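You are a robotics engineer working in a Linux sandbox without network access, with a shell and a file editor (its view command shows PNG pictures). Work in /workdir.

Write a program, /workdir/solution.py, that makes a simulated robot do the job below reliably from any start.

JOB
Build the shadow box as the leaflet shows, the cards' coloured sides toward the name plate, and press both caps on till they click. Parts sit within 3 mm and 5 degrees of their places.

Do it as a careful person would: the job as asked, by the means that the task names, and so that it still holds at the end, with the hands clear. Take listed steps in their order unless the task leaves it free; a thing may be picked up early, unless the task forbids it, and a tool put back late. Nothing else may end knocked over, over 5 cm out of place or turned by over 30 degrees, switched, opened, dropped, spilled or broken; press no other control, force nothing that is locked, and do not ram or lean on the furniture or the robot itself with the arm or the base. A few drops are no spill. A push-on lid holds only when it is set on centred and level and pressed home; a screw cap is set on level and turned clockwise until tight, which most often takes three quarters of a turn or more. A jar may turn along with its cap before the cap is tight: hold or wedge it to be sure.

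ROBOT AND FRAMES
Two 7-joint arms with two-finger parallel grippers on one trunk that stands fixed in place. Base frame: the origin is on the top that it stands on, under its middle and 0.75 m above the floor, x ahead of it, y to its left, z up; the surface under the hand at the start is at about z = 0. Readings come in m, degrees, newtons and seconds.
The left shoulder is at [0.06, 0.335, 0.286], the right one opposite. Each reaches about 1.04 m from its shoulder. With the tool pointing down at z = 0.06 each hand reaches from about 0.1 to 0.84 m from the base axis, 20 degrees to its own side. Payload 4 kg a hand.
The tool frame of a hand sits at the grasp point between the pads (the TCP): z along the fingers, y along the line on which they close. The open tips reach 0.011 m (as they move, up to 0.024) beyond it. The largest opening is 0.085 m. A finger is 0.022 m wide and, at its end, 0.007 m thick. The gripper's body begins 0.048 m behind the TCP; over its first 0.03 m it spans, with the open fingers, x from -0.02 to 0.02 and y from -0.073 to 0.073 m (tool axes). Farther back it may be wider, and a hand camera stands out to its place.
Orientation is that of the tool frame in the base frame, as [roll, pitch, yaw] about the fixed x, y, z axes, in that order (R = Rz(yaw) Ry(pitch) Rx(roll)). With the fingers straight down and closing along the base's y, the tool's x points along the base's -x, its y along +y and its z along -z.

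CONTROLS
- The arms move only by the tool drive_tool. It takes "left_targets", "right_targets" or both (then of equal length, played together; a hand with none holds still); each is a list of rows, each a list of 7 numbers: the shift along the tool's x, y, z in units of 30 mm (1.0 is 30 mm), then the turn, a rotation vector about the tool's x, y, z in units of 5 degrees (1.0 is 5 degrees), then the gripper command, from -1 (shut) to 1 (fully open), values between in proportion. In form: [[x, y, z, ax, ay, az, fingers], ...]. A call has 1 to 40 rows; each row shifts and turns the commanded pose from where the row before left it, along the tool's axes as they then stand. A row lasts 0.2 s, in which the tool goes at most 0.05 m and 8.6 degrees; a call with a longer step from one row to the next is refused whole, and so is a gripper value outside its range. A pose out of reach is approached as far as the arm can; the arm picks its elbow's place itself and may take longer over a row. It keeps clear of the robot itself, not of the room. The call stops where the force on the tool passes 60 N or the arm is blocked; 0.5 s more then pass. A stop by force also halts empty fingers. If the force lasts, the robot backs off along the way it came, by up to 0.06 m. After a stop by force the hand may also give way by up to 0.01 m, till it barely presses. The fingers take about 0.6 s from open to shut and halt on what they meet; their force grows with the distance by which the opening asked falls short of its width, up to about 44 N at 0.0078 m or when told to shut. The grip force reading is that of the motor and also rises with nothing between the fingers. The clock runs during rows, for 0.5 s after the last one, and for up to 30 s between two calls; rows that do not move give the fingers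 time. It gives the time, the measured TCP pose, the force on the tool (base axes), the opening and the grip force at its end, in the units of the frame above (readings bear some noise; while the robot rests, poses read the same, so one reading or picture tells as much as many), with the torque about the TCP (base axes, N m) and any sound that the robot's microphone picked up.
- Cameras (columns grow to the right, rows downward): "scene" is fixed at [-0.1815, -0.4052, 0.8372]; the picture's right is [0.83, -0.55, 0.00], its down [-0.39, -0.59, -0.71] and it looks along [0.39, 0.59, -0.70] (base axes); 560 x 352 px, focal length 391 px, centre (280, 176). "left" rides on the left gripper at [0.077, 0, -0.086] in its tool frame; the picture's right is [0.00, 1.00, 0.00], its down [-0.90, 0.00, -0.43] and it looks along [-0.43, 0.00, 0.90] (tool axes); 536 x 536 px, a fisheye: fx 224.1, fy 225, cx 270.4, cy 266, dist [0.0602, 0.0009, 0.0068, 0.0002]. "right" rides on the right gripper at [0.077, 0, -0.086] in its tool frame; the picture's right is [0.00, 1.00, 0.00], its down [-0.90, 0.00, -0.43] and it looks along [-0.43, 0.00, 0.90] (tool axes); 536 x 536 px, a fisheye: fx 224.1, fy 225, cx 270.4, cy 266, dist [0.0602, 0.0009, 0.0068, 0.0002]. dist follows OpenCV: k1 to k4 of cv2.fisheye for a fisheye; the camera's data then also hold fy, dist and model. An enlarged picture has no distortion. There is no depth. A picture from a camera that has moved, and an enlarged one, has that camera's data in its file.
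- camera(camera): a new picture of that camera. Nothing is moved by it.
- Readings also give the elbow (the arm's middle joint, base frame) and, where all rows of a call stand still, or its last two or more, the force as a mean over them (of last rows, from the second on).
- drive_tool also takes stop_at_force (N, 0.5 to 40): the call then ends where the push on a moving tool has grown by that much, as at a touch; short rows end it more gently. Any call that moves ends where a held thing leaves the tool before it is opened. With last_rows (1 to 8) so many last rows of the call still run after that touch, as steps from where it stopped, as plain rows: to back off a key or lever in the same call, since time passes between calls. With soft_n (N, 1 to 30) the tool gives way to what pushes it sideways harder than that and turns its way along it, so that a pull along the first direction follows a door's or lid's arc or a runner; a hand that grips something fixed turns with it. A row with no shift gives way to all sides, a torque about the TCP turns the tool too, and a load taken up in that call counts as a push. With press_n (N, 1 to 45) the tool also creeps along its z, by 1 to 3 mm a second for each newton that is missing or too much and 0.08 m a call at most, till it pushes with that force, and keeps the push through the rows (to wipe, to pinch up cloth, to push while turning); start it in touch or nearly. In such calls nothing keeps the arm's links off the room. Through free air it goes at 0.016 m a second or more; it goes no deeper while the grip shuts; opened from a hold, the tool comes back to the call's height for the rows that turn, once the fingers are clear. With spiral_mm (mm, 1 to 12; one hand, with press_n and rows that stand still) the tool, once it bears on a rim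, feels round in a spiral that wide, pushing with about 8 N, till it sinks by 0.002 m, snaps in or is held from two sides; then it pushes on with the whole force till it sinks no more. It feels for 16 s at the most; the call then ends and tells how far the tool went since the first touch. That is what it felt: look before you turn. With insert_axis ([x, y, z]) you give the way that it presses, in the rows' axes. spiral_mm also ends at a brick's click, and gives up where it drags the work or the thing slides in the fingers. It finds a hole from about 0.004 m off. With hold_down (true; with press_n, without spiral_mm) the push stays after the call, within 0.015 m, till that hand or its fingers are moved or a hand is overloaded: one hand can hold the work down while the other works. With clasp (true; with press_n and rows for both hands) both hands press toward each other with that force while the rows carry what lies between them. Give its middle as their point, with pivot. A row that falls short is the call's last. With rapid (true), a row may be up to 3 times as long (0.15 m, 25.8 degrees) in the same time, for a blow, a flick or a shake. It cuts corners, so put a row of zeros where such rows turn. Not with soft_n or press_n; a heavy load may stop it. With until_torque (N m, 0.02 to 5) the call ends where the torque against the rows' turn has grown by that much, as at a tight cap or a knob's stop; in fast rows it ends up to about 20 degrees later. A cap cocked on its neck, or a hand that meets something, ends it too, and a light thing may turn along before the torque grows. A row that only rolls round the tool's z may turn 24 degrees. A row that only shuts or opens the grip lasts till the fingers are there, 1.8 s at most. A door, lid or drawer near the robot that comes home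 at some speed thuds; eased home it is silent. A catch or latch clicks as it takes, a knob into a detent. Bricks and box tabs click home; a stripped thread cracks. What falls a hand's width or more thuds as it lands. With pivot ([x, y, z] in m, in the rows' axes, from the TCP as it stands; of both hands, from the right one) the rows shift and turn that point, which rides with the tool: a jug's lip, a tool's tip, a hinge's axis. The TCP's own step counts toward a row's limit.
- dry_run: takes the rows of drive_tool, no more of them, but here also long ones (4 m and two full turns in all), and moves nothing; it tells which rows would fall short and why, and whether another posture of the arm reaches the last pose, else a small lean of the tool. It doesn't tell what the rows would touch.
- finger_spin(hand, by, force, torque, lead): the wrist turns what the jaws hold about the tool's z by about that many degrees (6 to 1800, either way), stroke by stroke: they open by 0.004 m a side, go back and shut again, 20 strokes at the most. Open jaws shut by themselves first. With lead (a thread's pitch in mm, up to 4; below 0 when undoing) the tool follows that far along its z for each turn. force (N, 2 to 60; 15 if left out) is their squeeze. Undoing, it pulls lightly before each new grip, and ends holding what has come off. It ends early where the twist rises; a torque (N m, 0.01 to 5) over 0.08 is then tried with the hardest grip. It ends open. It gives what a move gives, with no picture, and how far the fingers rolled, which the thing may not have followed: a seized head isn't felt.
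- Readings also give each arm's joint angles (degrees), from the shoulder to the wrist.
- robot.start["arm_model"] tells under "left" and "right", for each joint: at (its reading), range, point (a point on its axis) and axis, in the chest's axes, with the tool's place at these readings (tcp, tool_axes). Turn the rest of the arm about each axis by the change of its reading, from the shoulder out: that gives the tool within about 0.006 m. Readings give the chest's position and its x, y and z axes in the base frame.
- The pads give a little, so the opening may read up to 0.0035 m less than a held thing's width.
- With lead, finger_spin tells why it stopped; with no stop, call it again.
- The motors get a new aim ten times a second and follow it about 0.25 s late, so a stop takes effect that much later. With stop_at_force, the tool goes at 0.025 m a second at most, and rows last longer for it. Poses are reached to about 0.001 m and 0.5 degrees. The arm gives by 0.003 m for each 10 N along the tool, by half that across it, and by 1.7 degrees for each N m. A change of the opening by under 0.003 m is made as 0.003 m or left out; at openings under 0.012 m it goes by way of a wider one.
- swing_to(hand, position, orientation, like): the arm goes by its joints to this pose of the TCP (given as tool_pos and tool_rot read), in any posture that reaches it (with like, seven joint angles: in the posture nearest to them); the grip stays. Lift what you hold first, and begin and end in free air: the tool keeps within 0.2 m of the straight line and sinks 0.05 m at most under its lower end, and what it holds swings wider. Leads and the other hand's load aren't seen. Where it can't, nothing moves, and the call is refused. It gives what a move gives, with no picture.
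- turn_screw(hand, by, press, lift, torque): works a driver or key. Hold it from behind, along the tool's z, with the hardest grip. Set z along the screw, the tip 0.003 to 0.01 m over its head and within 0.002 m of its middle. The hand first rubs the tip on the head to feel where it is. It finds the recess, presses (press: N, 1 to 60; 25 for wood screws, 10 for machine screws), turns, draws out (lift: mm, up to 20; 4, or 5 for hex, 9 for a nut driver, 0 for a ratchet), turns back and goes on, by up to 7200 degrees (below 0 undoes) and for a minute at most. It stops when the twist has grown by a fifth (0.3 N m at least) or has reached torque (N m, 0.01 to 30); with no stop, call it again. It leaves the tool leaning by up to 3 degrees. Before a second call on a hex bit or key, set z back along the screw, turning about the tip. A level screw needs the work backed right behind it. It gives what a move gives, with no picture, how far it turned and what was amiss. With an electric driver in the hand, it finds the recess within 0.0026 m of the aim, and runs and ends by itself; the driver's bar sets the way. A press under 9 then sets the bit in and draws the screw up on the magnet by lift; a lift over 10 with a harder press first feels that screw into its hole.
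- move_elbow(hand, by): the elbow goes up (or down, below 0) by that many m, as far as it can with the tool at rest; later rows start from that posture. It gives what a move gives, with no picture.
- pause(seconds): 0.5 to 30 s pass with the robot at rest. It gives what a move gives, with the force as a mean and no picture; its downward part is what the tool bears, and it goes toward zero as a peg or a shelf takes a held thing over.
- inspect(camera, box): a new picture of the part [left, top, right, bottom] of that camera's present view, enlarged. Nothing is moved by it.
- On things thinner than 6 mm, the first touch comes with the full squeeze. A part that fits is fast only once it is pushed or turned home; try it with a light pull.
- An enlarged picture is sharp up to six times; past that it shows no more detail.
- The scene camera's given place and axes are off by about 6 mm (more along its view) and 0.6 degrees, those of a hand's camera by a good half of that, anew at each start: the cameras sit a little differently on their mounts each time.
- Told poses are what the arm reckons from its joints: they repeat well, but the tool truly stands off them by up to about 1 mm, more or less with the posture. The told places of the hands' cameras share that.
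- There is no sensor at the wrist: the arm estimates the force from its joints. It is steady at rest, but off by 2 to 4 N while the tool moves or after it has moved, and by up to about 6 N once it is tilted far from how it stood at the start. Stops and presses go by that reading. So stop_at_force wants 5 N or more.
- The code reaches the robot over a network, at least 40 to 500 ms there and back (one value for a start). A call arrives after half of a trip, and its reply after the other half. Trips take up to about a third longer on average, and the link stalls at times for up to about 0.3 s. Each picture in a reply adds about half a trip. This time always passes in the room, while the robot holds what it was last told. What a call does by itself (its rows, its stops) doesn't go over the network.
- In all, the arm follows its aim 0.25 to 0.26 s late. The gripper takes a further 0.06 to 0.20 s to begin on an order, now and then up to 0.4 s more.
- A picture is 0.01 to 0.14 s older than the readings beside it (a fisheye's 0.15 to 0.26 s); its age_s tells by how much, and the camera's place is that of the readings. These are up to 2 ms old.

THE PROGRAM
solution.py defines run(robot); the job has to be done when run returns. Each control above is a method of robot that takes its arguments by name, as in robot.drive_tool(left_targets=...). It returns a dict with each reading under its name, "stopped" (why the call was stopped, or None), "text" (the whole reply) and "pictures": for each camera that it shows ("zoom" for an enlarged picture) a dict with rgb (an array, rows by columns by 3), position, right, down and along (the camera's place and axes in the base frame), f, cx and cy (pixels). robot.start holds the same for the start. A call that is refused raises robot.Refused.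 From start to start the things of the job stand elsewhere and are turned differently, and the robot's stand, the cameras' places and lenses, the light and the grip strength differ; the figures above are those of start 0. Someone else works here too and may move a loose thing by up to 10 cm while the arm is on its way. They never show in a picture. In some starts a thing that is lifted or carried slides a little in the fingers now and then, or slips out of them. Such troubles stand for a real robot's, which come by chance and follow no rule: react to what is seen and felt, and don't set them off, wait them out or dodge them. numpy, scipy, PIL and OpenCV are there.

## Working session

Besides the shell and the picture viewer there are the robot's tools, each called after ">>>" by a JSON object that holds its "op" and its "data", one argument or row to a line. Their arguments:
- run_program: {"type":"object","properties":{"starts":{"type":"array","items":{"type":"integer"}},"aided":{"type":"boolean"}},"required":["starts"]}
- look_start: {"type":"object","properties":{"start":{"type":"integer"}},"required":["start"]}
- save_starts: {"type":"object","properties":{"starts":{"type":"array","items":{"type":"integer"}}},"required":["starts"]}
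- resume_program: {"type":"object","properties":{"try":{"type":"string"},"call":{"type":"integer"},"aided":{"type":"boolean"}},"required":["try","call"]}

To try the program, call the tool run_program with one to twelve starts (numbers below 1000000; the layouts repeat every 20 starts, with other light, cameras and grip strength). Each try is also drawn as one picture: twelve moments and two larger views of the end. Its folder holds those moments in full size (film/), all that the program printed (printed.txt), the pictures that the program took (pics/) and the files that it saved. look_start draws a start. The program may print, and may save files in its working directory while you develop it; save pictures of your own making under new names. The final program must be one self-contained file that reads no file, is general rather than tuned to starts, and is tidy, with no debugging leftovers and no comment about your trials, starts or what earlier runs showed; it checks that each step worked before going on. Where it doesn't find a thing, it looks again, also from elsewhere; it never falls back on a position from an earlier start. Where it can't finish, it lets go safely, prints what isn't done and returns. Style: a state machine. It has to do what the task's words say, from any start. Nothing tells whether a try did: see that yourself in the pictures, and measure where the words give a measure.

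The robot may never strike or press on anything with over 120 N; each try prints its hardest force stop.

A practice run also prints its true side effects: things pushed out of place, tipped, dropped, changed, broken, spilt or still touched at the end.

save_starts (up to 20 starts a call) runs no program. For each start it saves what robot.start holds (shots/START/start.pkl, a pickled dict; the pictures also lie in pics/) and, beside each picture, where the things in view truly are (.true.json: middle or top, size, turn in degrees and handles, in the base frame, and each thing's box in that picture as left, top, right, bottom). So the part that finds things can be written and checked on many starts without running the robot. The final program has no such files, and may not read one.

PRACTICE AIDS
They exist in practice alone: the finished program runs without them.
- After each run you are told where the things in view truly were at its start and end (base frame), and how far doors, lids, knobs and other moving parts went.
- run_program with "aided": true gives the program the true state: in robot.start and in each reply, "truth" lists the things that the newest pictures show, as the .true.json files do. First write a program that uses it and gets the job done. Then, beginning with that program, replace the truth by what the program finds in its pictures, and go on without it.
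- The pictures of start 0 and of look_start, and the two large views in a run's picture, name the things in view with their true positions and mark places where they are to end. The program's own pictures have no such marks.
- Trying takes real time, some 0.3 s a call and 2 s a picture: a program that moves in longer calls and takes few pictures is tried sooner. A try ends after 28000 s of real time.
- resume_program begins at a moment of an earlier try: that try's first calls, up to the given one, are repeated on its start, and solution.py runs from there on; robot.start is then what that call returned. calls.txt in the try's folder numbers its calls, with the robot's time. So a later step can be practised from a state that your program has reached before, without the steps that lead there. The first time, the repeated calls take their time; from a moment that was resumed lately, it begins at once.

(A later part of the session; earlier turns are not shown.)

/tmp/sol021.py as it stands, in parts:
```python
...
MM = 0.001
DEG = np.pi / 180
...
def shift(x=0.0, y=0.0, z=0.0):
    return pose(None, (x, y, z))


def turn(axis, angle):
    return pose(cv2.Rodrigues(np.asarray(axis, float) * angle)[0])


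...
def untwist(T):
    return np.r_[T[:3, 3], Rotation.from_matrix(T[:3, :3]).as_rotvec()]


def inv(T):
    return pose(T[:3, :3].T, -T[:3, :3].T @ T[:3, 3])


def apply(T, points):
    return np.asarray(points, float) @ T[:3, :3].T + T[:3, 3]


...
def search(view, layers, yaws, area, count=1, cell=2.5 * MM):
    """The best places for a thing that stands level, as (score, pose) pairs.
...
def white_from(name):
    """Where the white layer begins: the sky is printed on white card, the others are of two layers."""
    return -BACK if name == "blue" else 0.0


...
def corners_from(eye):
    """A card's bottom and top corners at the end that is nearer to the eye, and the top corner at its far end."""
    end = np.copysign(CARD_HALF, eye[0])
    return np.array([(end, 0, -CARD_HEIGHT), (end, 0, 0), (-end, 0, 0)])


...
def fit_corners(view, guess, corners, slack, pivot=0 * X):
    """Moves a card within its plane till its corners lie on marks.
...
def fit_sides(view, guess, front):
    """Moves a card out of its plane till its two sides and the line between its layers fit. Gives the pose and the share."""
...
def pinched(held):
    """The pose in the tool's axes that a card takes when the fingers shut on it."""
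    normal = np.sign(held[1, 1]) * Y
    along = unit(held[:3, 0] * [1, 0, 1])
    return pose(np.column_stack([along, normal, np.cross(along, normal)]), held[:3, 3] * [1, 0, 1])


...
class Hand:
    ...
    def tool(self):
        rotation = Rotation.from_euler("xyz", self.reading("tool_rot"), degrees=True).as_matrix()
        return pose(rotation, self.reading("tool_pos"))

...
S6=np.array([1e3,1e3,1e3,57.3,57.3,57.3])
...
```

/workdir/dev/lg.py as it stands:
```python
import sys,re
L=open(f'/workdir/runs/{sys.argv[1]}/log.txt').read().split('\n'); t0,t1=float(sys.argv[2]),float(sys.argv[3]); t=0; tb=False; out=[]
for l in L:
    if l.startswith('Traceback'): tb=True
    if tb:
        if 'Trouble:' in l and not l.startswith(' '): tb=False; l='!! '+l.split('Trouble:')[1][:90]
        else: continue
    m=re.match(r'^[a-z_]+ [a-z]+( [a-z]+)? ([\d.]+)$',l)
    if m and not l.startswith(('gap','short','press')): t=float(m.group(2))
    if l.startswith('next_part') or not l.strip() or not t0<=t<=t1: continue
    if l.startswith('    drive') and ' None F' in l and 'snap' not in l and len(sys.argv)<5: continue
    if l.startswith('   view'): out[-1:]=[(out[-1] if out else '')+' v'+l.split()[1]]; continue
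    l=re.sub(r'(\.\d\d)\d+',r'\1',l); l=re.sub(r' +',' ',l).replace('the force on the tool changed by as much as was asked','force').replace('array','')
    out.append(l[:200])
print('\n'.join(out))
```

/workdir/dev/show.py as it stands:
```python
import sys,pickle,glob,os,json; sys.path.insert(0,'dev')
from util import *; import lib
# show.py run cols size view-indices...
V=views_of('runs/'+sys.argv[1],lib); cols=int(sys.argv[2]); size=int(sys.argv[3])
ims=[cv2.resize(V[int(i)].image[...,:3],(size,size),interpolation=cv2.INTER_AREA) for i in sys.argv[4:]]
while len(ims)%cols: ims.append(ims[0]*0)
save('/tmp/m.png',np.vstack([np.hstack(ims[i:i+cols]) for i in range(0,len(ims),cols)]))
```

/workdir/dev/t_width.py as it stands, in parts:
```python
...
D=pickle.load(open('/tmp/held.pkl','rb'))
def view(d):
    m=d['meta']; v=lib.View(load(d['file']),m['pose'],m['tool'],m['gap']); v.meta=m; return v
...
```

View /tmp/m.png

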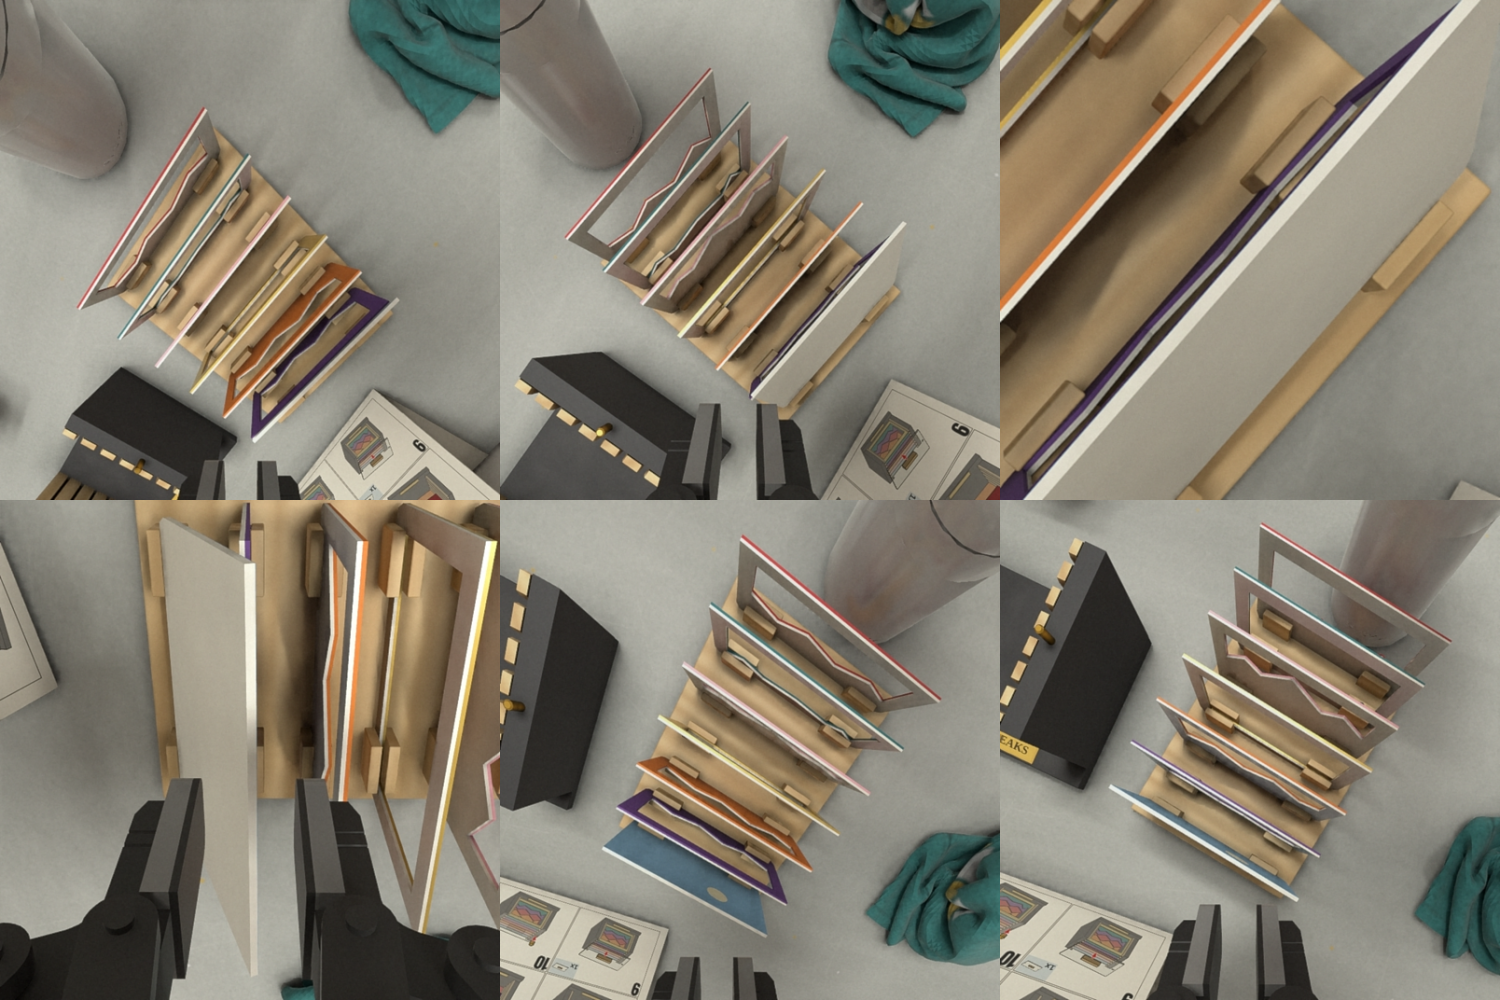

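```bash
cd /workdir && python - <<'E'
import glob,re
for f in sorted(glob.glob('runs/01[4-9]*/log.txt')+glob.glob('runs/02[01]*/log.txt')):
    L=open(f).read().split('\n'); st=''
    for i,l in enumerate(L):
        if re.match(r'^[a-z_]+ [a-z]+( [a-z]+)? [\d.]+$',l) and not l.startswith(('gap','short','press')): st=l
        if l.startswith('    drive') and 'held thing left' in l:
            off=[]
            for m in L[i:i+60]:
                if m.startswith('reach'): break
                if m.startswith('edge'):
                    v=[float(x) for x in re.search(r'\[(.*?)\]',m).group(1).split()]
                    if abs(v[2])>0.01: off.append(v)
            print(f[5:-8],st,re.search(r'row \d+',l).group(0),re.sub(' +',' ',l[l.index('err'):])[:34],l.split(']')[-1],off[:2])
E
python dev/lg.py 021_start63 170 420 | cut -c1-150 | head -60
```

```text
015_start1 pick orange card 204.1 row 1 err [ 0.14 0.29 98.8 0.6 0.1 0.12]   []
015_start5 pick pink card 203.6 row 1 err [ 0.12 -0.36 109.2 0.2 -0.5 0.   []
015_start8 pick orange card 231.4 row 1 err [ 0.1 0.96 101.9 -0.4 0. -0.48   []
017_start1 pick orange card 196.3 row 3 err [-0.08 0.35 -0.61 0.1 0.16 0.1   [[-2.19, 66.21, 15.78, 22.0, -0.63, -0.33]]
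017_start19 carry second cap 620.5 row 3 err [ -69.8 -198.12 1.94 0.37 -0.0  thud []
017_start8 pick orange card 206.3 row 1 err [ 0.54 0.09 107.99 -0.1 -0. 0.   [[-45.65, 65.2, 18.46, 23.0, -0.68, -0.52], [-5.77, -63.83, 17.57, 0.0, 0.0, -0.4]]
017_start8 pick red card 274.7 row 3 err [-0.85 0.43 -0.82 -0.01 0.28 -   [[3.3, -63.79, 18.46, -22.0, 0.69, -0.53]]
018_start1 pick roof 490.3 row 1 err [ 0.07 0.27 114.67 -0.1 0. -0.   []
018_start8 carry second cap 745.3 row 5 err [ -23.64 -382.88 -49.86 42.45   thud []
019_start27 pick blue card 106.5 row 3 err [-0.03 0.68 0.21 -0.2 0.01 0.0   [[-7.65, 58.76, 34.38, 4.0, 0.77, 0.26]]
019_start27 pick teal card 363.1 row 3 err [-0.05 0.27 -0.13 -0.1 0.09 0.   []
019_start27 follow_frame second cap 680.7 row 8 err [ 0.31 0.32 -17.3 0.2 0.1 -0.1   []
019_start37 pick purple card 282.7 row 3 err [-0.11 0.01 -0.18 0.1 -0.1 -0.   [[-7.58, -64.83, 15.92, -24.0, 0.61, -0.33]]
020_start44 pick gold card 519.9 row 3 err [ 0.18 -0.26 -0.48 -0.1 -0.33    []
020_start49 pick gold card 388.0 row 3 err [-0.28 -0.12 -0.61 0.2 -0.19 -   []
020_start50 carry purple card 384.5 row 4 err [-218.48 -58.21 -0.68 0.42 -0.  thud []
021_start50 pick gold card 493.9 row 1 err [ -0.48 0.8 116.32 0. -0. -0.1   []
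021_start63 carry pink card 186.5 row 4 err [-66.21 -35.72 11.52 2.15 -0.3  thud []
021_start70 pick blue card 150.2 row 4 err [ 0.23 -0.71 14.96 -0.2 0. -0.   [[-4.4, 67.14, 12.93, -0.0, -0.0, -0.0]]
021_start70 pick blue card 265.6 row 3 err [ 0.31 -0.8 -0.72 -0.1 0.02 0.   []
pick pink card 175.5 v26
card read [0. 0.23 0. 0. 0. 0.09] [5. 0.14 5. 3.47 5. 5. 5. ]
card seen [ 0.92 0.23 0.22 -0. 0.11 0.09] [ True True]
gap 0.00
carry pink card 186.5
 drive right {} stopped in row 4 (right hand): the held thing left the tool; the commanded pose is now the F [-0.2 -0.5 1.6] gap 0.0 err [-66.21 -35.7
!! the right hand was stopped: stopped in row 4 (right hand): the held thing left the tool; 
look_again pink card 187.8
find_cards pink card 190.7 v27 v28 v29
edge [2.5 3.35 0. 0. 0. 0.2 ] [3.3 3.83 3.65 3.93 3.93 3.93 0.84] v30
edge [ 2.67 -71.75 0. 0. 0. 0.4 ] [2.96 2.95 2.95 2.95 2.95 0.11 2.24] v31
edge [ 3.67 72.98 0. 0. 0. 0.2 ] [4.75 4.75 3.36 4.54 0.45 4.89 1.64] v32
edge [ 2.9 -107.95 0. 0. 0. 0.08] [3.88 1.36 1.72 0.24 2.56 2.56 1.56] v33
edge [ 2.48 37.02 0. 0. 0. 0.38] [4.04 3.79 0.66 3.54 5. 3.89 2.36] v34
 search (0.49, ([280. , 302.5]), -82) (0.47, ([277.5, 317.5]), -82) (0.46, ([315., 310.]), -82) (0.45, ([282.5, 285. ]), -82) (0.44, ([242.5, 302.5]),
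 search (0.51, ([280. , 304.5]), -83) v36 v37 v38
edge [ -0.58 -72.6 0. 0. 0. 0.2 ] [2.94 2.94 2.94 2.94 2.94 0.78 2.2 ] v39
edge [-1.08 35.12 0. 0. 0. 0.2 ] [5.8 3.6 0.35 3.35 5. 5. 2.87] v40
edge [ -0.16 -108.36 0. 0. 0. 0.4 ] [3.82 1.4 1.6 0.15 2.55 2.55 2.26] v41
edge [-0.81 71.03 0. 0. 0. 0.15] [5. 4.65 3.29 4.43 0.18 4.84 1.74] v42
edge [-0.75 1.95 0. 0. 0. 0.2 ] [2.99 3.74 3.48 3.88 3.88 3.88 0.95] v43
 search (0.51, ([280., 305.]), -82) (0.49, ([277.5, 320. ]), -82) (0.47, ([315. , 312.5]), -82) (0.47, ([242.5, 305. ]), 98) (0.46, ([282.5, 287.5]), 
 search (0.52, ([280., 303.]), -83) v45 v46 v47
edge [-2.08 1.95 0. 0. 0. 0.2 ] [3.46 3.81 3.5 3.81 3.87 3.87 0.94] v48
edge [-1.42 71.39 0. 0. 0. 0.4 ] [5. 4.69 3.47 4.6 0.42 4.87 1.53] v49
edge [-2.84 35.51 0. 0. 0. 0.2 ] [5.31 3.84 0.4 3.43 5. 5. 2.85] v50
edge [ -2.11 -73.04 0. 0. 0. 0.15] [2.97 2.96 2.96 2.96 2.96 0.22 2.44] v51
edge [ -2.57 -109.25 0. 0. 0. 0.52] [3.96 1.39 1.59 0.15 2.55 2.55 1.67] v52
 search (0.29, ([147.5, 215. ]), 34) (0.29, ([160. , 222.5]), 32) (0.29, ([165. , 182.5]), -146) (0.29, ([180. , 192.5]), -146) (0.28, ([215., 200.]),
 search (0.27, ([177.5, 239. ]), 26) v54 v55 v56
 search (0.3, ([302.5, 202.5]), 126) (0.3, ([330., 225.]), -52) (0.3, ([292.5, 217.5]), 126) (0.3, ([320., 235.]), -50) (0.3, ([310., 245.]), -48) (0.
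 search (0.29, ([286.5, 236.5]), 121) v58 v59 v60
edge [-22.81 5.56 -7.85 26.53 -9.18 -3.9 ] [2.4 0.34 2.69 2.69 2.69 2.69 0.97]
reach pink card 333.2
 make_plans 6 [('left', ([28., 0., 15., -0., 0., 0.]), 8, 0, 0.04, np.float64(0.0))]
pick pink card 341.3 v61
card read [ 0. 0.21 0. -0. -0. 0.26] [4.39 0.33 5. 4.94 5. 5. 4.42]
card seen [-0.02 0.21 0.27 -0. 0.12 0.26] [ True True]
gap 0.00
carry pink card 352.3
line_up pink card 354.3 v62
frame [-0.05 -0.06 0. 0. 0. 0. ] 0.96 v63
card held [ 0.03 0.03 -0.68 0.31 0.64 -0. ] [ True True] 1.0 bottom [-1.12 0.58 -1.25]
insert_card pink card 358.3
short -0.25 v64
card held [-0. 0. 0. -0.2 -0.04 -0.01] [ True] 0.97 bottom [ 0.07 -0.37 0.04]
short -0.30
let_go pink card 370.5
check_seat pink card 375.0 v65
card read [ 0. -0.43 0. 0. 0. -0.01] [0.73 4.02 5. 5. 5. 5. 5. ] v66
card read [ 0. -0.4 0. 0. 0. 0.05] [5. 0.13 5. 4.18 5. 5. 4.69]
card seen [ 0.05 -0.4 2.96 0. -0. 0.05] [ True]
find_cards orange card 396.1 v67 v68 v69
edge [-135.56 95.64 0.21 -0.02 -6.09 -0.28] [2.27 1.03 3.61 3.61 3.61 3.38 3.31] v70
edge [-132.59 70.91 13.34 25.83 5.24 2.89] [0.96 4.64 4.64 4.64 4.64 4.1 4.64] v71
 search (0.46, ([280. , 307.5]), 98) (0.43, ([245., 300.]), -82) (0.43, ([282.5, 292.5]), -82) (0.43, ([315., 315.]), 98) (0.42, ([277.5, 322.5]), 98)
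 search (0.49, ([280. , 307.5]), 98) v73 v74 v75
edge [ -1.68 107.25 0. 0. 0. -0.2 ] [4.35 1.58 1.83 0.34 2.75 2.75 0.95] v76
edge [ -2.18 -35.89 0. 0. 0. -0.4 ] [4.94 4.61 1.04 3.58 5. 5. 2.94] v77
edge [ -1.77 -71.58 0. 0. 0. -0.2 ] [4.63 3.65 4.17 4.25 1.18 4.38 2.67] v78
```

```bash
cd /workdir && python dev/show.py 021_start63 3 500 27 35 58 59 61 65; cp /tmp/m.png /tmp/m1.png; ls runs/020_start50/pics | sed -n 40,60p | tr '\n' ' '; python - <<'E'
import glob,cv2,numpy as np
fs=[f for f in sorted(glob.glob('/workdir/runs/020_start50/pics/*.png')) if '000_' not in f]
print(len(fs))
ims=[cv2.resize(cv2.imread(fs[i]),(500,500)) for i in (42,43,47)]
cv2.imwrite('/tmp/m.png',np.vstack([cv2.imread('/tmp/m1.png'),np.hstack(ims)]))
E
```

```text
080_zoom.png 082_zoom.json 082_zoom.png 084_zoom.json 084_zoom.png 086_zoom.json 086_zoom.png 089_zoom.json 089_zoom.png 098_zoom.json 098_zoom.png 1000_right.json 1000_right.png 1002_zoom.json 1002_zoom.png 1008_zoom.json 1008_zoom.png 1012_zoom.json 1012_zoom.png 1018_right.json 1018_right.png 251
```

View /tmp/m.png

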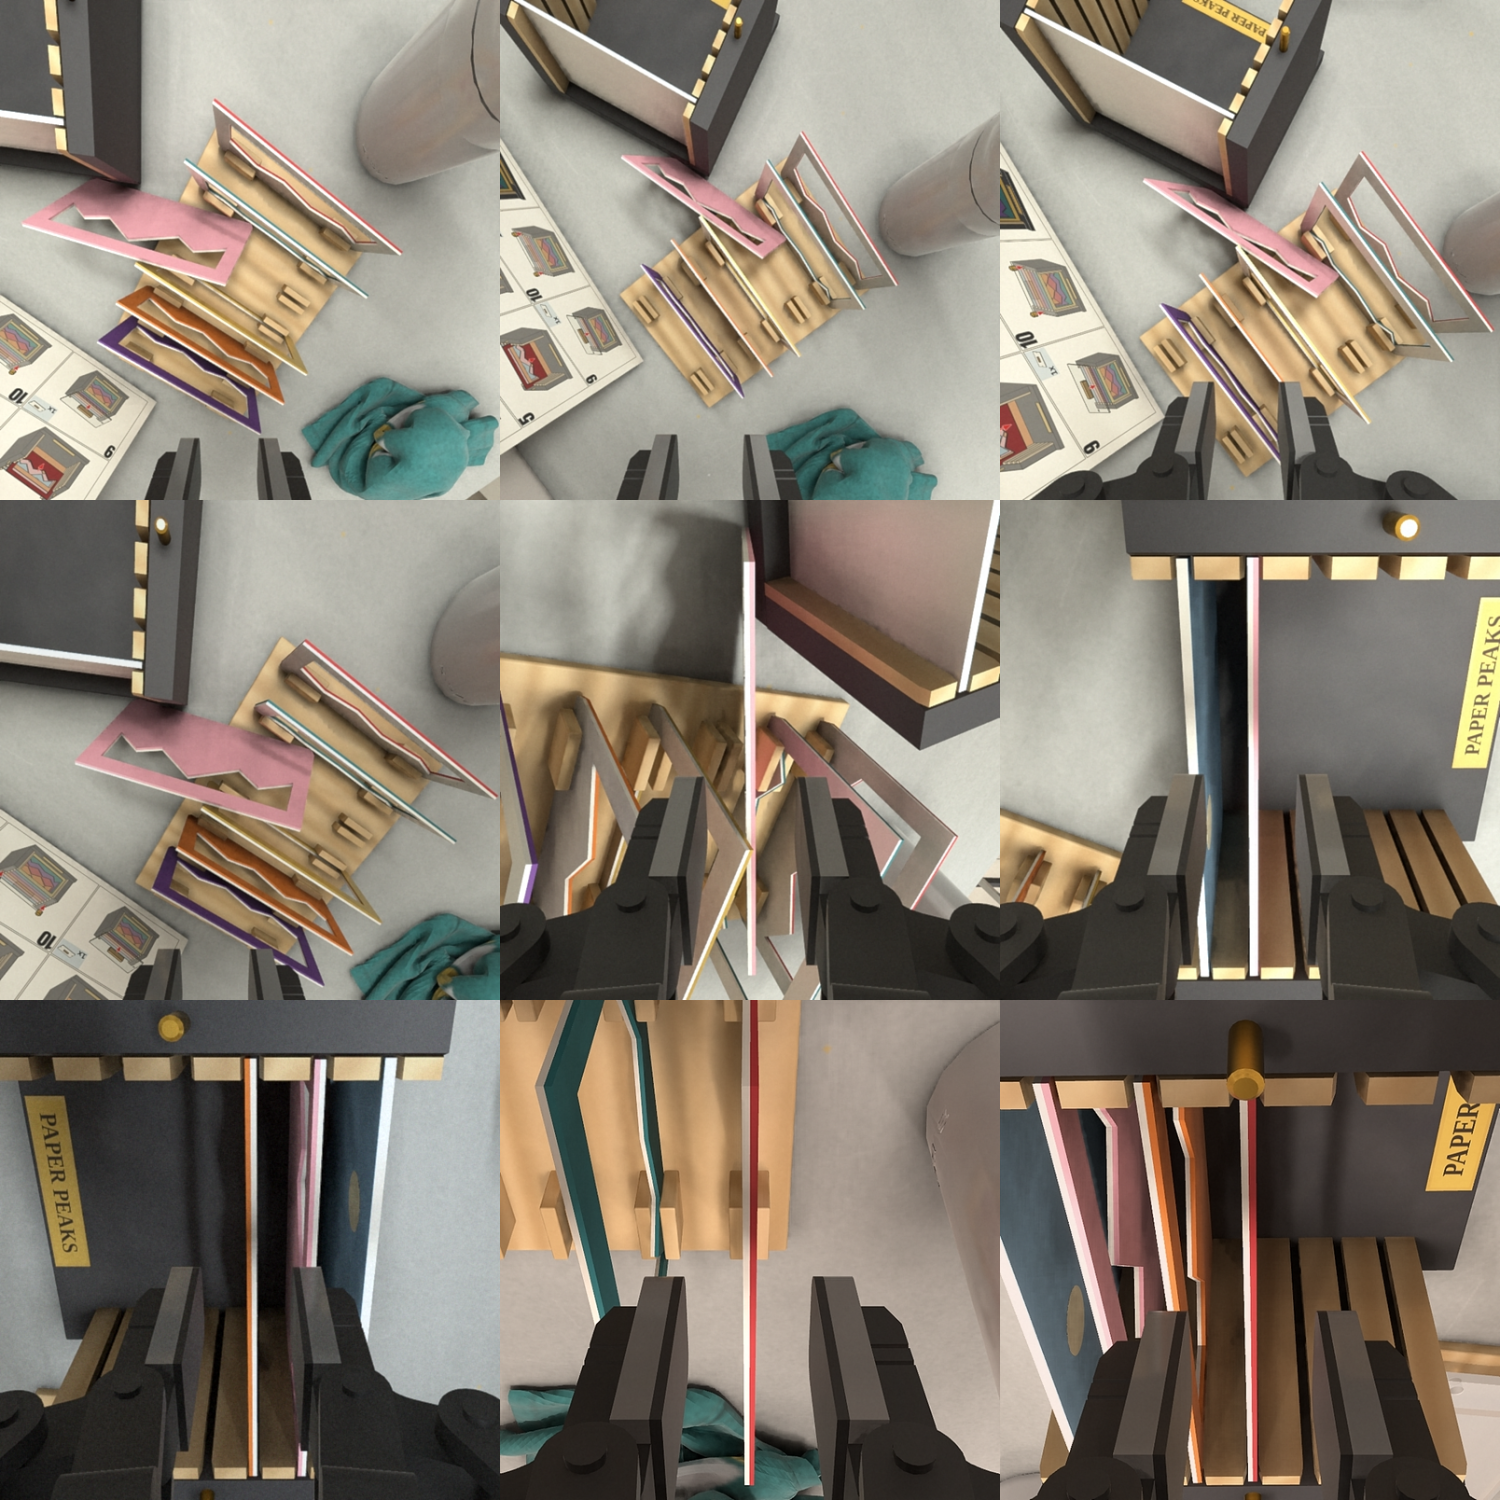

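```bash
cd /workdir && cat > dev/t_multi.py <<'E'
import sys,pickle,time; sys.path.insert(0,'dev')
from t_width import *
def fits(v,starts):
    p=v.meta['job']['part']; name=p['colour']; front=white_from(name); isin=v.meta['by'][1]=='seen_in'
    guess=v.tool@(pinched(p['held']) if isin else p['held']); corners=corners_from(apply(inv(guess),v.eye))[:2]
    first,slack=(0,(0.5*MM,5*MM,4*DEG)) if isin else (1,(0.5*MM,1.5*MM,5*DEG))
    def pivot(T):
        way,tcp=(inv(T)@v.tool)[:3,2:].T; return tcp-way*(tcp[2]+7*MM)/way[2]
    out=[]; P=pivot(guess)
    for drop,swing in starts:
        T=guess@shift(*P-drop*MM*Z)@turn(Y,swing*DEG)@shift(*-P)
        T,share=fit_sides(v,T,front)
        for _ in range(2):
            T,found=fit_corners(v,T,corners[first:],slack,pivot(T)); T,share=fit_sides(v,T,front)
        d=untwist(shift(*-P)@inv(guess)@T@shift(*P))*S6
        out.append((d[0],d[2],d[4],share,found.sum()))
    return np.array(out)
if __name__=='__main__':
  k=int(sys.argv[1])
  for d in D[k::2]:
    if d['meta']['by'][1]!='seen_in': continue
    t=time.time(); v=view(d); o=fits(v,[(0,0),(6,0),(12,0),(3,8),(3,-8),(3,16),(3,-16)]); t=time.time()-t
    b=np.argmax(o[:,3]+0.05*o[:,4])
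    if abs(o[b,1]-o[0,1])>1.5 or abs(o[b,2]-o[0,2])>0.5 or o[0,3]<0.8:
        print(d['run'],d['i'],d['meta']['job']['part']['colour'],'t %.1f'%t,' | '.join('%.1f %.1f %.2f %d'%tuple(r[1:])+('*' if i==b else '') for i,r in enumerate(o)),flush=True)
E
(python dev/t_multi.py 0 > /tmp/a.txt & python dev/t_multi.py 1 > /tmp/b.txt; wait); sort /tmp/a.txt /tmp/b.txt
```

```text
020_start40 38 red t 0.7 0.8 -0.6 0.96 2 | 0.2 -0.5 0.96 2 | -12.0 -1.7 0.70 1 | -2.3 8.8 0.39 1 | 2.3 -0.8 0.99 2* | -3.1 11.6 0.36 2 | -3.1 -16.6 0.26 0
020_start42 48 teal t 0.8 2.3 1.4 0.91 2 | 2.1 1.4 0.91 2 | -11.4 3.8 0.67 1 | 3.9 1.8 0.92 2* | -6.5 -5.0 0.57 1 | -4.0 16.1 0.43 1 | -1.8 -13.0 0.49 2
020_start44 57 gold t 0.8 -0.4 2.9 0.97 2 | -1.3 3.0 0.98 2 | -2.3 3.1 0.98 2* | -1.6 3.0 0.98 2 | 0.4 2.9 0.97 2 | 1.6 13.3 0.44 2 | -3.0 -17.8 0.56 1
020_start52 28 pink t 0.9 1.0 0.7 0.99 2 | 0.6 0.7 0.99 2 | -11.9 2.2 0.72 1 | 2.5 1.0 1.00 2* | -3.0 -8.0 0.45 1 | -3.6 18.2 0.46 1 | -4.9 -13.1 0.33 2
021_start49 28 pink t 0.8 9.0 1.9 0.88 2 | -7.7 3.9 0.95 2* | -8.1 3.9 0.95 2 | -9.1 3.8 0.94 2 | -3.3 -7.7 0.50 1 | -3.8 17.3 0.43 1 | -3.4 -7.8 0.51 2
021_start49 31 pink t 0.7 -0.2 0.2 0.46 1 | -5.0 -0.9 0.39 1 | -12.8 0.7 0.43 1 | 1.0 10.3 0.61 2* | -4.9 -11.8 0.36 2 | -1.4 10.9 0.60 2 | -7.2 -11.0 0.35 2
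021_start49 33 pink t 0.8 0.8 -0.8 0.45 1 | -5.7 -0.3 0.39 1 | -12.2 0.1 0.42 1 | 0.4 10.9 0.62 2 | -5.4 -12.5 0.38 2 | 0.1 11.3 0.62 2* | -6.9 -11.8 0.43 2
021_start49 35 pink t 0.8 -0.3 0.3 0.46 1 | -5.8 -0.2 0.35 1 | -14.0 1.8 0.44 1 | 0.6 12.3 0.57 2 | -4.3 -11.5 0.39 2 | -3.9 13.1 0.59 2* | -4.3 -11.5 0.41 2
021_start49 37 pink t 0.8 0.1 -0.1 0.46 1 | -6.4 0.4 0.38 1 | -13.2 1.1 0.43 1 | 2.4 12.2 0.59 2 | -5.4 -11.7 0.33 2 | -1.4 12.7 0.61 2* | -7.8 -10.9 0.37 2
021_start49 39 pink t 0.8 0.0 -0.0 0.46 1 | -6.3 0.3 0.37 1 | -12.8 0.7 0.42 1 | 0.8 12.6 0.60 2* | -6.0 -12.0 0.35 2 | 2.0 12.8 0.58 2 | -5.0 -12.1 0.40 2
021_start49 41 pink t 0.8 -0.0 0.0 0.44 1 | -5.5 -0.4 0.37 1 | -13.7 1.5 0.43 1 | -1.1 13.4 0.60 2* | -5.1 -11.4 0.33 2 | -0.2 13.7 0.60 2 | -4.0 -11.3 0.36 2
021_start49 43 pink t 0.8 -0.0 0.0 0.44 1 | -5.3 -0.6 0.38 1 | -13.3 1.2 0.42 1 | 0.7 13.8 0.60 2 | -5.6 -11.7 0.34 2 | 2.0 14.1 0.60 2* | -7.3 -11.2 0.34 2
021_start50 28 pink t 0.9 0.6 0.6 0.99 2 | 0.1 0.6 0.98 2 | -14.7 2.1 0.68 1 | 2.2 0.8 1.00 2* | -0.5 0.5 0.98 2 | -3.1 16.6 0.34 1 | -2.0 -13.6 0.47 2
021_start60 23 blue t 0.7 0.7 -0.6 0.90 2 | 0.1 -0.5 0.91 2 | -11.8 -1.6 0.66 1 | -0.6 -0.5 0.89 2 | 2.4 -0.8 0.94 2* | -1.1 14.6 0.49 2 | -2.8 -22.6 0.37 1
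021_start60 28 pink t 0.8 0.7 -0.6 0.91 2 | 0.2 -0.5 0.90 2 | -11.9 -1.7 0.64 1 | -0.5 -0.4 0.89 2 | 2.3 -0.8 0.92 2* | -1.6 14.8 0.42 1 | -3.4 -17.3 0.33 0
021_start60 40 red t 0.7 1.7 -1.2 0.75 2 | 1.5 -1.2 0.76 2* | -11.3 -3.7 0.57 1 | -6.5 5.2 0.60 1 | 2.9 -1.6 0.75 2 | -4.1 14.1 0.45 2 | -3.7 -16.7 0.33 1
021_start62 28 pink t 0.6 1.7 1.1 0.99 2 | 1.5 1.0 0.99 2 | -11.7 2.8 0.75 1 | 3.2 1.4 0.99 2* | -1.9 -9.2 0.36 1 | -3.6 16.8 0.47 1 | -3.5 -13.7 0.29 2
021_start67 38 red t 0.9 0.5 0.6 0.90 2 | -0.1 0.5 0.91 2 | -11.9 1.6 0.74 1 | 2.1 0.8 0.92 2* | -0.8 0.4 0.90 2 | -2.9 24.7 0.56 1 | 1.0 -13.5 0.42 2
021_start71 23 blue t 0.6 0.8 -0.6 0.95 2 | -2.5 -0.8 0.96 2 | -11.8 -1.7 0.73 1 | -3.6 9.5 0.50 2 | -1.8 -0.9 0.98 2* | -6.1 12.4 0.49 2 | -3.0 -16.0 0.40 0
021_start73 38 red t 0.7 1.4 0.9 0.97 2 | 1.1 0.8 0.97 2 | -10.7 2.4 0.70 2 | 3.1 1.2 0.98 2* | -2.9 -8.1 0.46 1 | -3.0 16.0 0.33 0 | -7.0 -11.0 0.38 2
021_start79 48 teal t 0.7 1.6 -1.4 0.94 2 | 1.3 -1.3 0.94 2 | -11.8 -2.9 0.77 1 | -3.5 7.5 0.40 1 | 3.2 -1.6 0.95 2* | -4.4 13.6 0.24 2 | -3.0 -16.0 0.35 0
```

```bash
cd /workdir && ls && wc -l src/*.py
```

```text
dev
log.txt
pics
runs
shots
show_truth.py
solution.py
src
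start0
  100 src/10_geometry.py
  141 src/20_view.py
  117 src/30_edges.py
   76 src/40_parts.py
  231 src/42_cards.py
  136 src/45_parts.py
   81 src/50_arm.py
  257 src/55_hand.py
   84 src/58_plan.py
  209 src/59_kinds.py
  423 src/60_job.py
 1855 total
```

```bash
cd /workdir && cat src/59_kinds.py
```

```text
# ------------------------------------------------------------------ the parts, as the hands deal with them

class Part:
    """A thing to be fitted. `pose` is where it lies (None till it is found), `held` its pose in the tool's axes."""

    approach = 20 * MM

    def __init__(self, name, seats):
        self.name, self.seats = name, seats
        self.pose = self.held = None
        self.fitted = False
        self.troubles = 0
        self.refused = set()

    @property
    def up(self):
        """The way along which the fingers come to the part and lift it."""
        return self.pose[:3, 2]

    def lift(self, height):
        return shift(*height * self.up)

    def let_go_heights(self, grip):
        """How far above its seat the part may be let go."""
        return (0.0,)

    def sits(self, seen, target):
        """Whether the part, seen at a pose, sits in its place."""
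        distance, angle = apart(seen, target)
        return distance < 3 * MM and angle < 3 * DEG

    def hides(self, view, points):
        """Which points of the frame lie behind the part while it is held."""
        return np.zeros(len(points), bool)

    def frame_seen(self, hand, frame, seat):
        """The frame's pose as the hand that carries the part sees it, or None if it isn't near the pose given."""
        T, share = fit_outline(hand.look(apply(frame, FRAME_BOX)), frame_outline, nudged(frame),
                               [3 * MM, 3 * MM, 0, 0, 0, 2 * DEG], (3, 1.5, 0.8, 0.5), self.hides)
        note('frame', untwist(inv(frame) @ T) * S6, share)
        return T if share > 0.7 else None


class Card(Part):
    corners, width, opening, loose = CARD_CORNERS, CARD_THICKNESS, 22 * MM, 12 * MM
    approach, stand_offs = 30 * MM, (45 * MM, 24 * MM)

    def __init__(self, colour):
        super().__init__(f"{colour} card", [slot_pose(CARD_NAMES.index(colour))])
        self.colour = colour

    def grips(self):
        """The tool's poses in the part's axes, each with what it costs.

        The camera looks on from beyond one end. The fingers stay between the frame's ribs, and go deep where they have room.
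        """
        depths = (23, 14) if off_stand(self.pose) < 2 * MM else (14,) if abs(self.pose[2, 1]) < 0.15 else (9,)
        leans, beyonds, grips = np.array([0, 10, 19, 27]) * DEG, np.array([25, 42, 60, 75, 88]) * MM, []
        for depth, lean, beyond in itertools.product(np.array(depths) * MM, leans, beyonds):
            offset = CARD_HALF + beyond - apply(tips_at((0, 0, 0), 0, lean), CAMERA_PLACE)[0]
            if offset + depth * np.tan(lean) + 11 * MM / np.cos(lean) < RIB_IN - 6 * MM:
                cost = 0.5 * lean + 12 * beyond + 150 * (depths[0] * MM - depth)
                grips += [(cost, tips_at((end * offset, 0, -depth), (1 - end) * np.pi / 2, lean)) for end in (-1, 1)]
        return grips

    def let_go_heights(self, grip):
        """A card may glide the last of its way: the fingers need room to open, and the arm can't always fold far enough."""
        depth = -apply(grip, finger_reach(0) * Z)[2]
        return max(0.0, depth - 14 * MM) + np.array([0, 15, 30, 55]) * MM

    def trace(self, hand, guess, first, slack):
        """Finds the card by its top edge and by its top corners, from the first given on."""
        view = hand.look(apply(guess, box_corners((-0.095, -0.02, 0), (0.095, 0.02, 0))))
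        readings = read_card([view], guess, 8 * MM)
        miss, T = readings[self.colour]
        note("card read", untwist(inv(guess) @ T) * S6, np.array([m for m, _ in readings.values()]))
        if miss > min(4, 1.5 + min(miss for miss, _ in readings.values())):
            return None
        corners = corners_from(apply(inv(T), view.eye))[first:]
        T, found = fit_corners(view, T, corners, slack)
        note("card seen", untwist(inv(guess) @ T) * S6, found)
        return T if found.any() else None

    def seen_near(self, hand, guess):
        """The part's pose as the open hand sees it from just above, or None if it isn't near the guess."""
        return self.trace(hand, guess, 1, (5 * MM, 1 * MM, 0.5 * DEG))

    def seen_placed(self, hand, target):
        """The same, for a part that has been let go over its place."""
        return self.trace(hand, target, 2, (0.5 * MM, 6 * MM, 0.2 * DEG))

    def measure(self, hand, guess, first, slack):
        """Fits the held card to a close view, by its sides and by the corners of its near end, from the first given on."""
        corners, front = corners_from(apply(inv(guess), hand.eye))[:2], white_from(self.colour)
        view = hand.look(apply(guess, corners * [[1.3, 1, 1], [0.85, 1, 1]] + [0 * Z, 12 * MM * Z]))
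        T, share = fit_sides(view, guess, front)
        for _ in range(2):
            way, tcp = (inv(T) @ hand.tool)[:3, 2:].T
            pads = tcp - way * (tcp[2] + 7 * MM) / way[2]
            T, found = fit_corners(view, T, corners[first:], slack, pads)
            T, share = fit_sides(view, T, front)
        note("card held", untwist(shift(*-pads) @ inv(guess) @ T @ shift(*pads)) * S6, found, share, "bottom", (apply(inv(guess) @ T, corners[0]) - corners[0]) * 1e3)
        return inv(hand.tool) @ T if share > 0.4 else None

    def seen_in(self, hand):
        """The part's pose in the tool's axes, or None if it doesn't show in the fingers."""
        return self.measure(hand, hand.tool @ pinched(self.held), 0, (0.5 * MM, 5 * MM, 4 * DEG))

    def seen_lowered(self, hand):
        """The same, for a part that has been lowered into the frame."""
        return self.measure(hand, hand.tool @ self.held, 1, (0.5 * MM, 1.5 * MM, 5 * DEG))


class Roof(Part):
    corners, width, opening, loose = ROOF_RIM, 2 * HANDLE_HALF[1], 40 * MM, 40 * MM
    stand_offs = (55 * MM, 42 * MM)

    def __init__(self):
        super().__init__("roof", [flat(0, 0, WALL_TOP, yaw) for yaw in (0, np.pi)])

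    def grips(self):
        return [(3 * abs(lean), tips_at((0, 0, ROOF_THICKNESS + 2.5 * MM + 11 * MM * np.sin(abs(lean))), heading, lean, self.width))
                for heading in (0, np.pi) for lean in (0, 15 * DEG, -15 * DEG)]

    def fit(self, hand, guess, drops):
        end = np.copysign(1, apply(inv(guess), hand.eye)[0])
        view = hand.look(apply(guess, box_corners((end * 0.02, -0.082, 0), (end * 0.108, 0.082, 0))))
        starts = [raised(guess, -drop * MM) for drop in drops]
        T, share = max((fit_outline(view, roof_outline, starts, [4 * MM] * 3 + [3 * DEG] * 3, (first, 2.5, 1.5, 1, 0.7, 0.5), least=1.5)
                        for first in (2.5, 6)), key=lambda fit: fit[1])
        note("roof", untwist(inv(guess) @ T) * S6, share)
        return T if share > 0.5 else None

    def seen_near(self, hand, guess):
        return self.fit(hand, guess, (0, -5, 5))

    def seen_placed(self, hand, target):
        return self.fit(hand, target, (0, -8, -16))

    def seen_in(self, hand):
        T = self.fit(hand, hand.tool @ self.held, (0, 5, 10))
        return None if T is None else inv(hand.tool) @ T

    seen_lowered = seen_in

    def hides(self, view, points):
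        eye, points = (apply(inv(view.tool @ self.held), p) for p in (view.eye, points))
        crossing = eye + (points - eye) * eye[2] / (eye[2] - points[:, 2:])
        return np.all(np.abs(crossing[:, :2]) < ROOF_HALF + 4 * MM, axis=1)


class Cap(Part):
    corners, width, opening, loose = CAP_CORNERS, 2 * CAP_RADIUS, 27 * MM, 27 * MM
    stand_offs, up = (45 * MM,), Z

    def __init__(self, name):
        super().__init__(name, [flat(x, 0, ROOF_TOP, yaw) for x in (-PIN_X, PIN_X) for yaw in np.arange(6) * 60 * DEG])
        self.twin = None
        self.clutter = np.zeros((0, 3))

    def grips(self):
        """Deep grips that keep the fingers off what is near and let the camera look down on the cap's crown."""
        if tilt_of(self.pose) > 45 * DEG:
            grips = [(abs(lean - 40 * DEG), tips_at((0, 11 * MM * np.cos(lean) - 8 * MM, 11 * MM * np.sin(lean) - 4 * MM),
                                                    side * np.pi / 2, side * lean, self.width))
                     for side in (-1, 1) for lean in np.array([30, 40, 50, 60]) * DEG]
        else:
            styles = [(0, 0), (0, 6 * MM), (0, -6 * MM)] + [(lean * DEG, -7 * MM * np.sign(lean)) for lean in (20, -20, 35, -35, 45, -45)]
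            grips = [(1.5 * abs(lean) + 50 * abs(aside),
                      tips_at((0, 0, (2.5 + 4 * np.sin(abs(lean))) * MM), heading, lean, self.width) @ shift(x=aside))
                     for heading in np.arange(12) * 30 * DEG for lean, aside in styles]
        return [(cost + self.crowding(grip) + 1.5 * ramp(unit(apply(grip, CAMERA_PLACE))[2], 0.8, 0.2), grip) for cost, grip in grips]

    def crowding(self, grip):
        """What it costs that the open fingers come down near the board's rails, its edge or the other cap."""
        points = self.clutter if self.twin.pose is None else np.vstack([self.clutter, apply(self.twin.pose, CAP_CORNERS)])
        points = points[points[:, 2] > apply(self.pose, CAP_CORNERS)[:, 2].min() + 4 * MM]
        x, y, z = apply(inv(self.pose @ grip), points).T
        beyond = np.maximum([np.abs(x) - 11 * MM, np.abs(y) - self.opening / 2 - 10 * MM, z - finger_reach(self.opening)], 0)
        return 5 * ramp(np.linalg.norm(beyond, axis=0).min(initial=1.0), 8 * MM, 0) ** 2

    def seen_near(self, hand, guess):
        view = hand.look(apply(guess, CAP_BOX))
        T, share = fit_cap(view, nudged(guess, (X, Y, Z)))
        note("cap", untwist(inv(guess) @ T) * S6, share)
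        if share < 0.55:
            return None
        return T if T[2, 3] > WALL_TOP / 2 else rested(view, T)

    seen_placed = seen_near

    def sits(self, seen, target):
        x, y, z = seen[:3, 3] - target[:3, 3]
        return np.hypot(x, y) < 6 * MM and z < 6 * MM and tilt_of(seen) < 15 * DEG

    def seen_in(self, hand):
        guess = hand.tool @ self.held
        T, share = fit_cap(hand.look(apply(guess, CAP_BOX)), [guess, raised(guess, -5 * MM)], sideways=0.8 * MM)
        note("cap", untwist(inv(guess) @ T) * S6, share)
        return inv(hand.tool) @ T if share > 0.55 else None

    def frame_seen(self, hand, frame, seat):
        guess = frame @ seat
        starts = [start for beside in nudged(guess, [X]) for start in nudged(beside, [Y])]
        T, share = fit_outline(hand.look(apply(guess, CAP_BOX)), pin_outline, starts, [3 * MM, 3 * MM, 0, 0, 0, 0], (3, 2, 1.2, 0.8, 0.5))
        note("pin", untwist(inv(guess) @ T) * S6, share)
        return T @ inv(seat) if share > 0.65 else None
```

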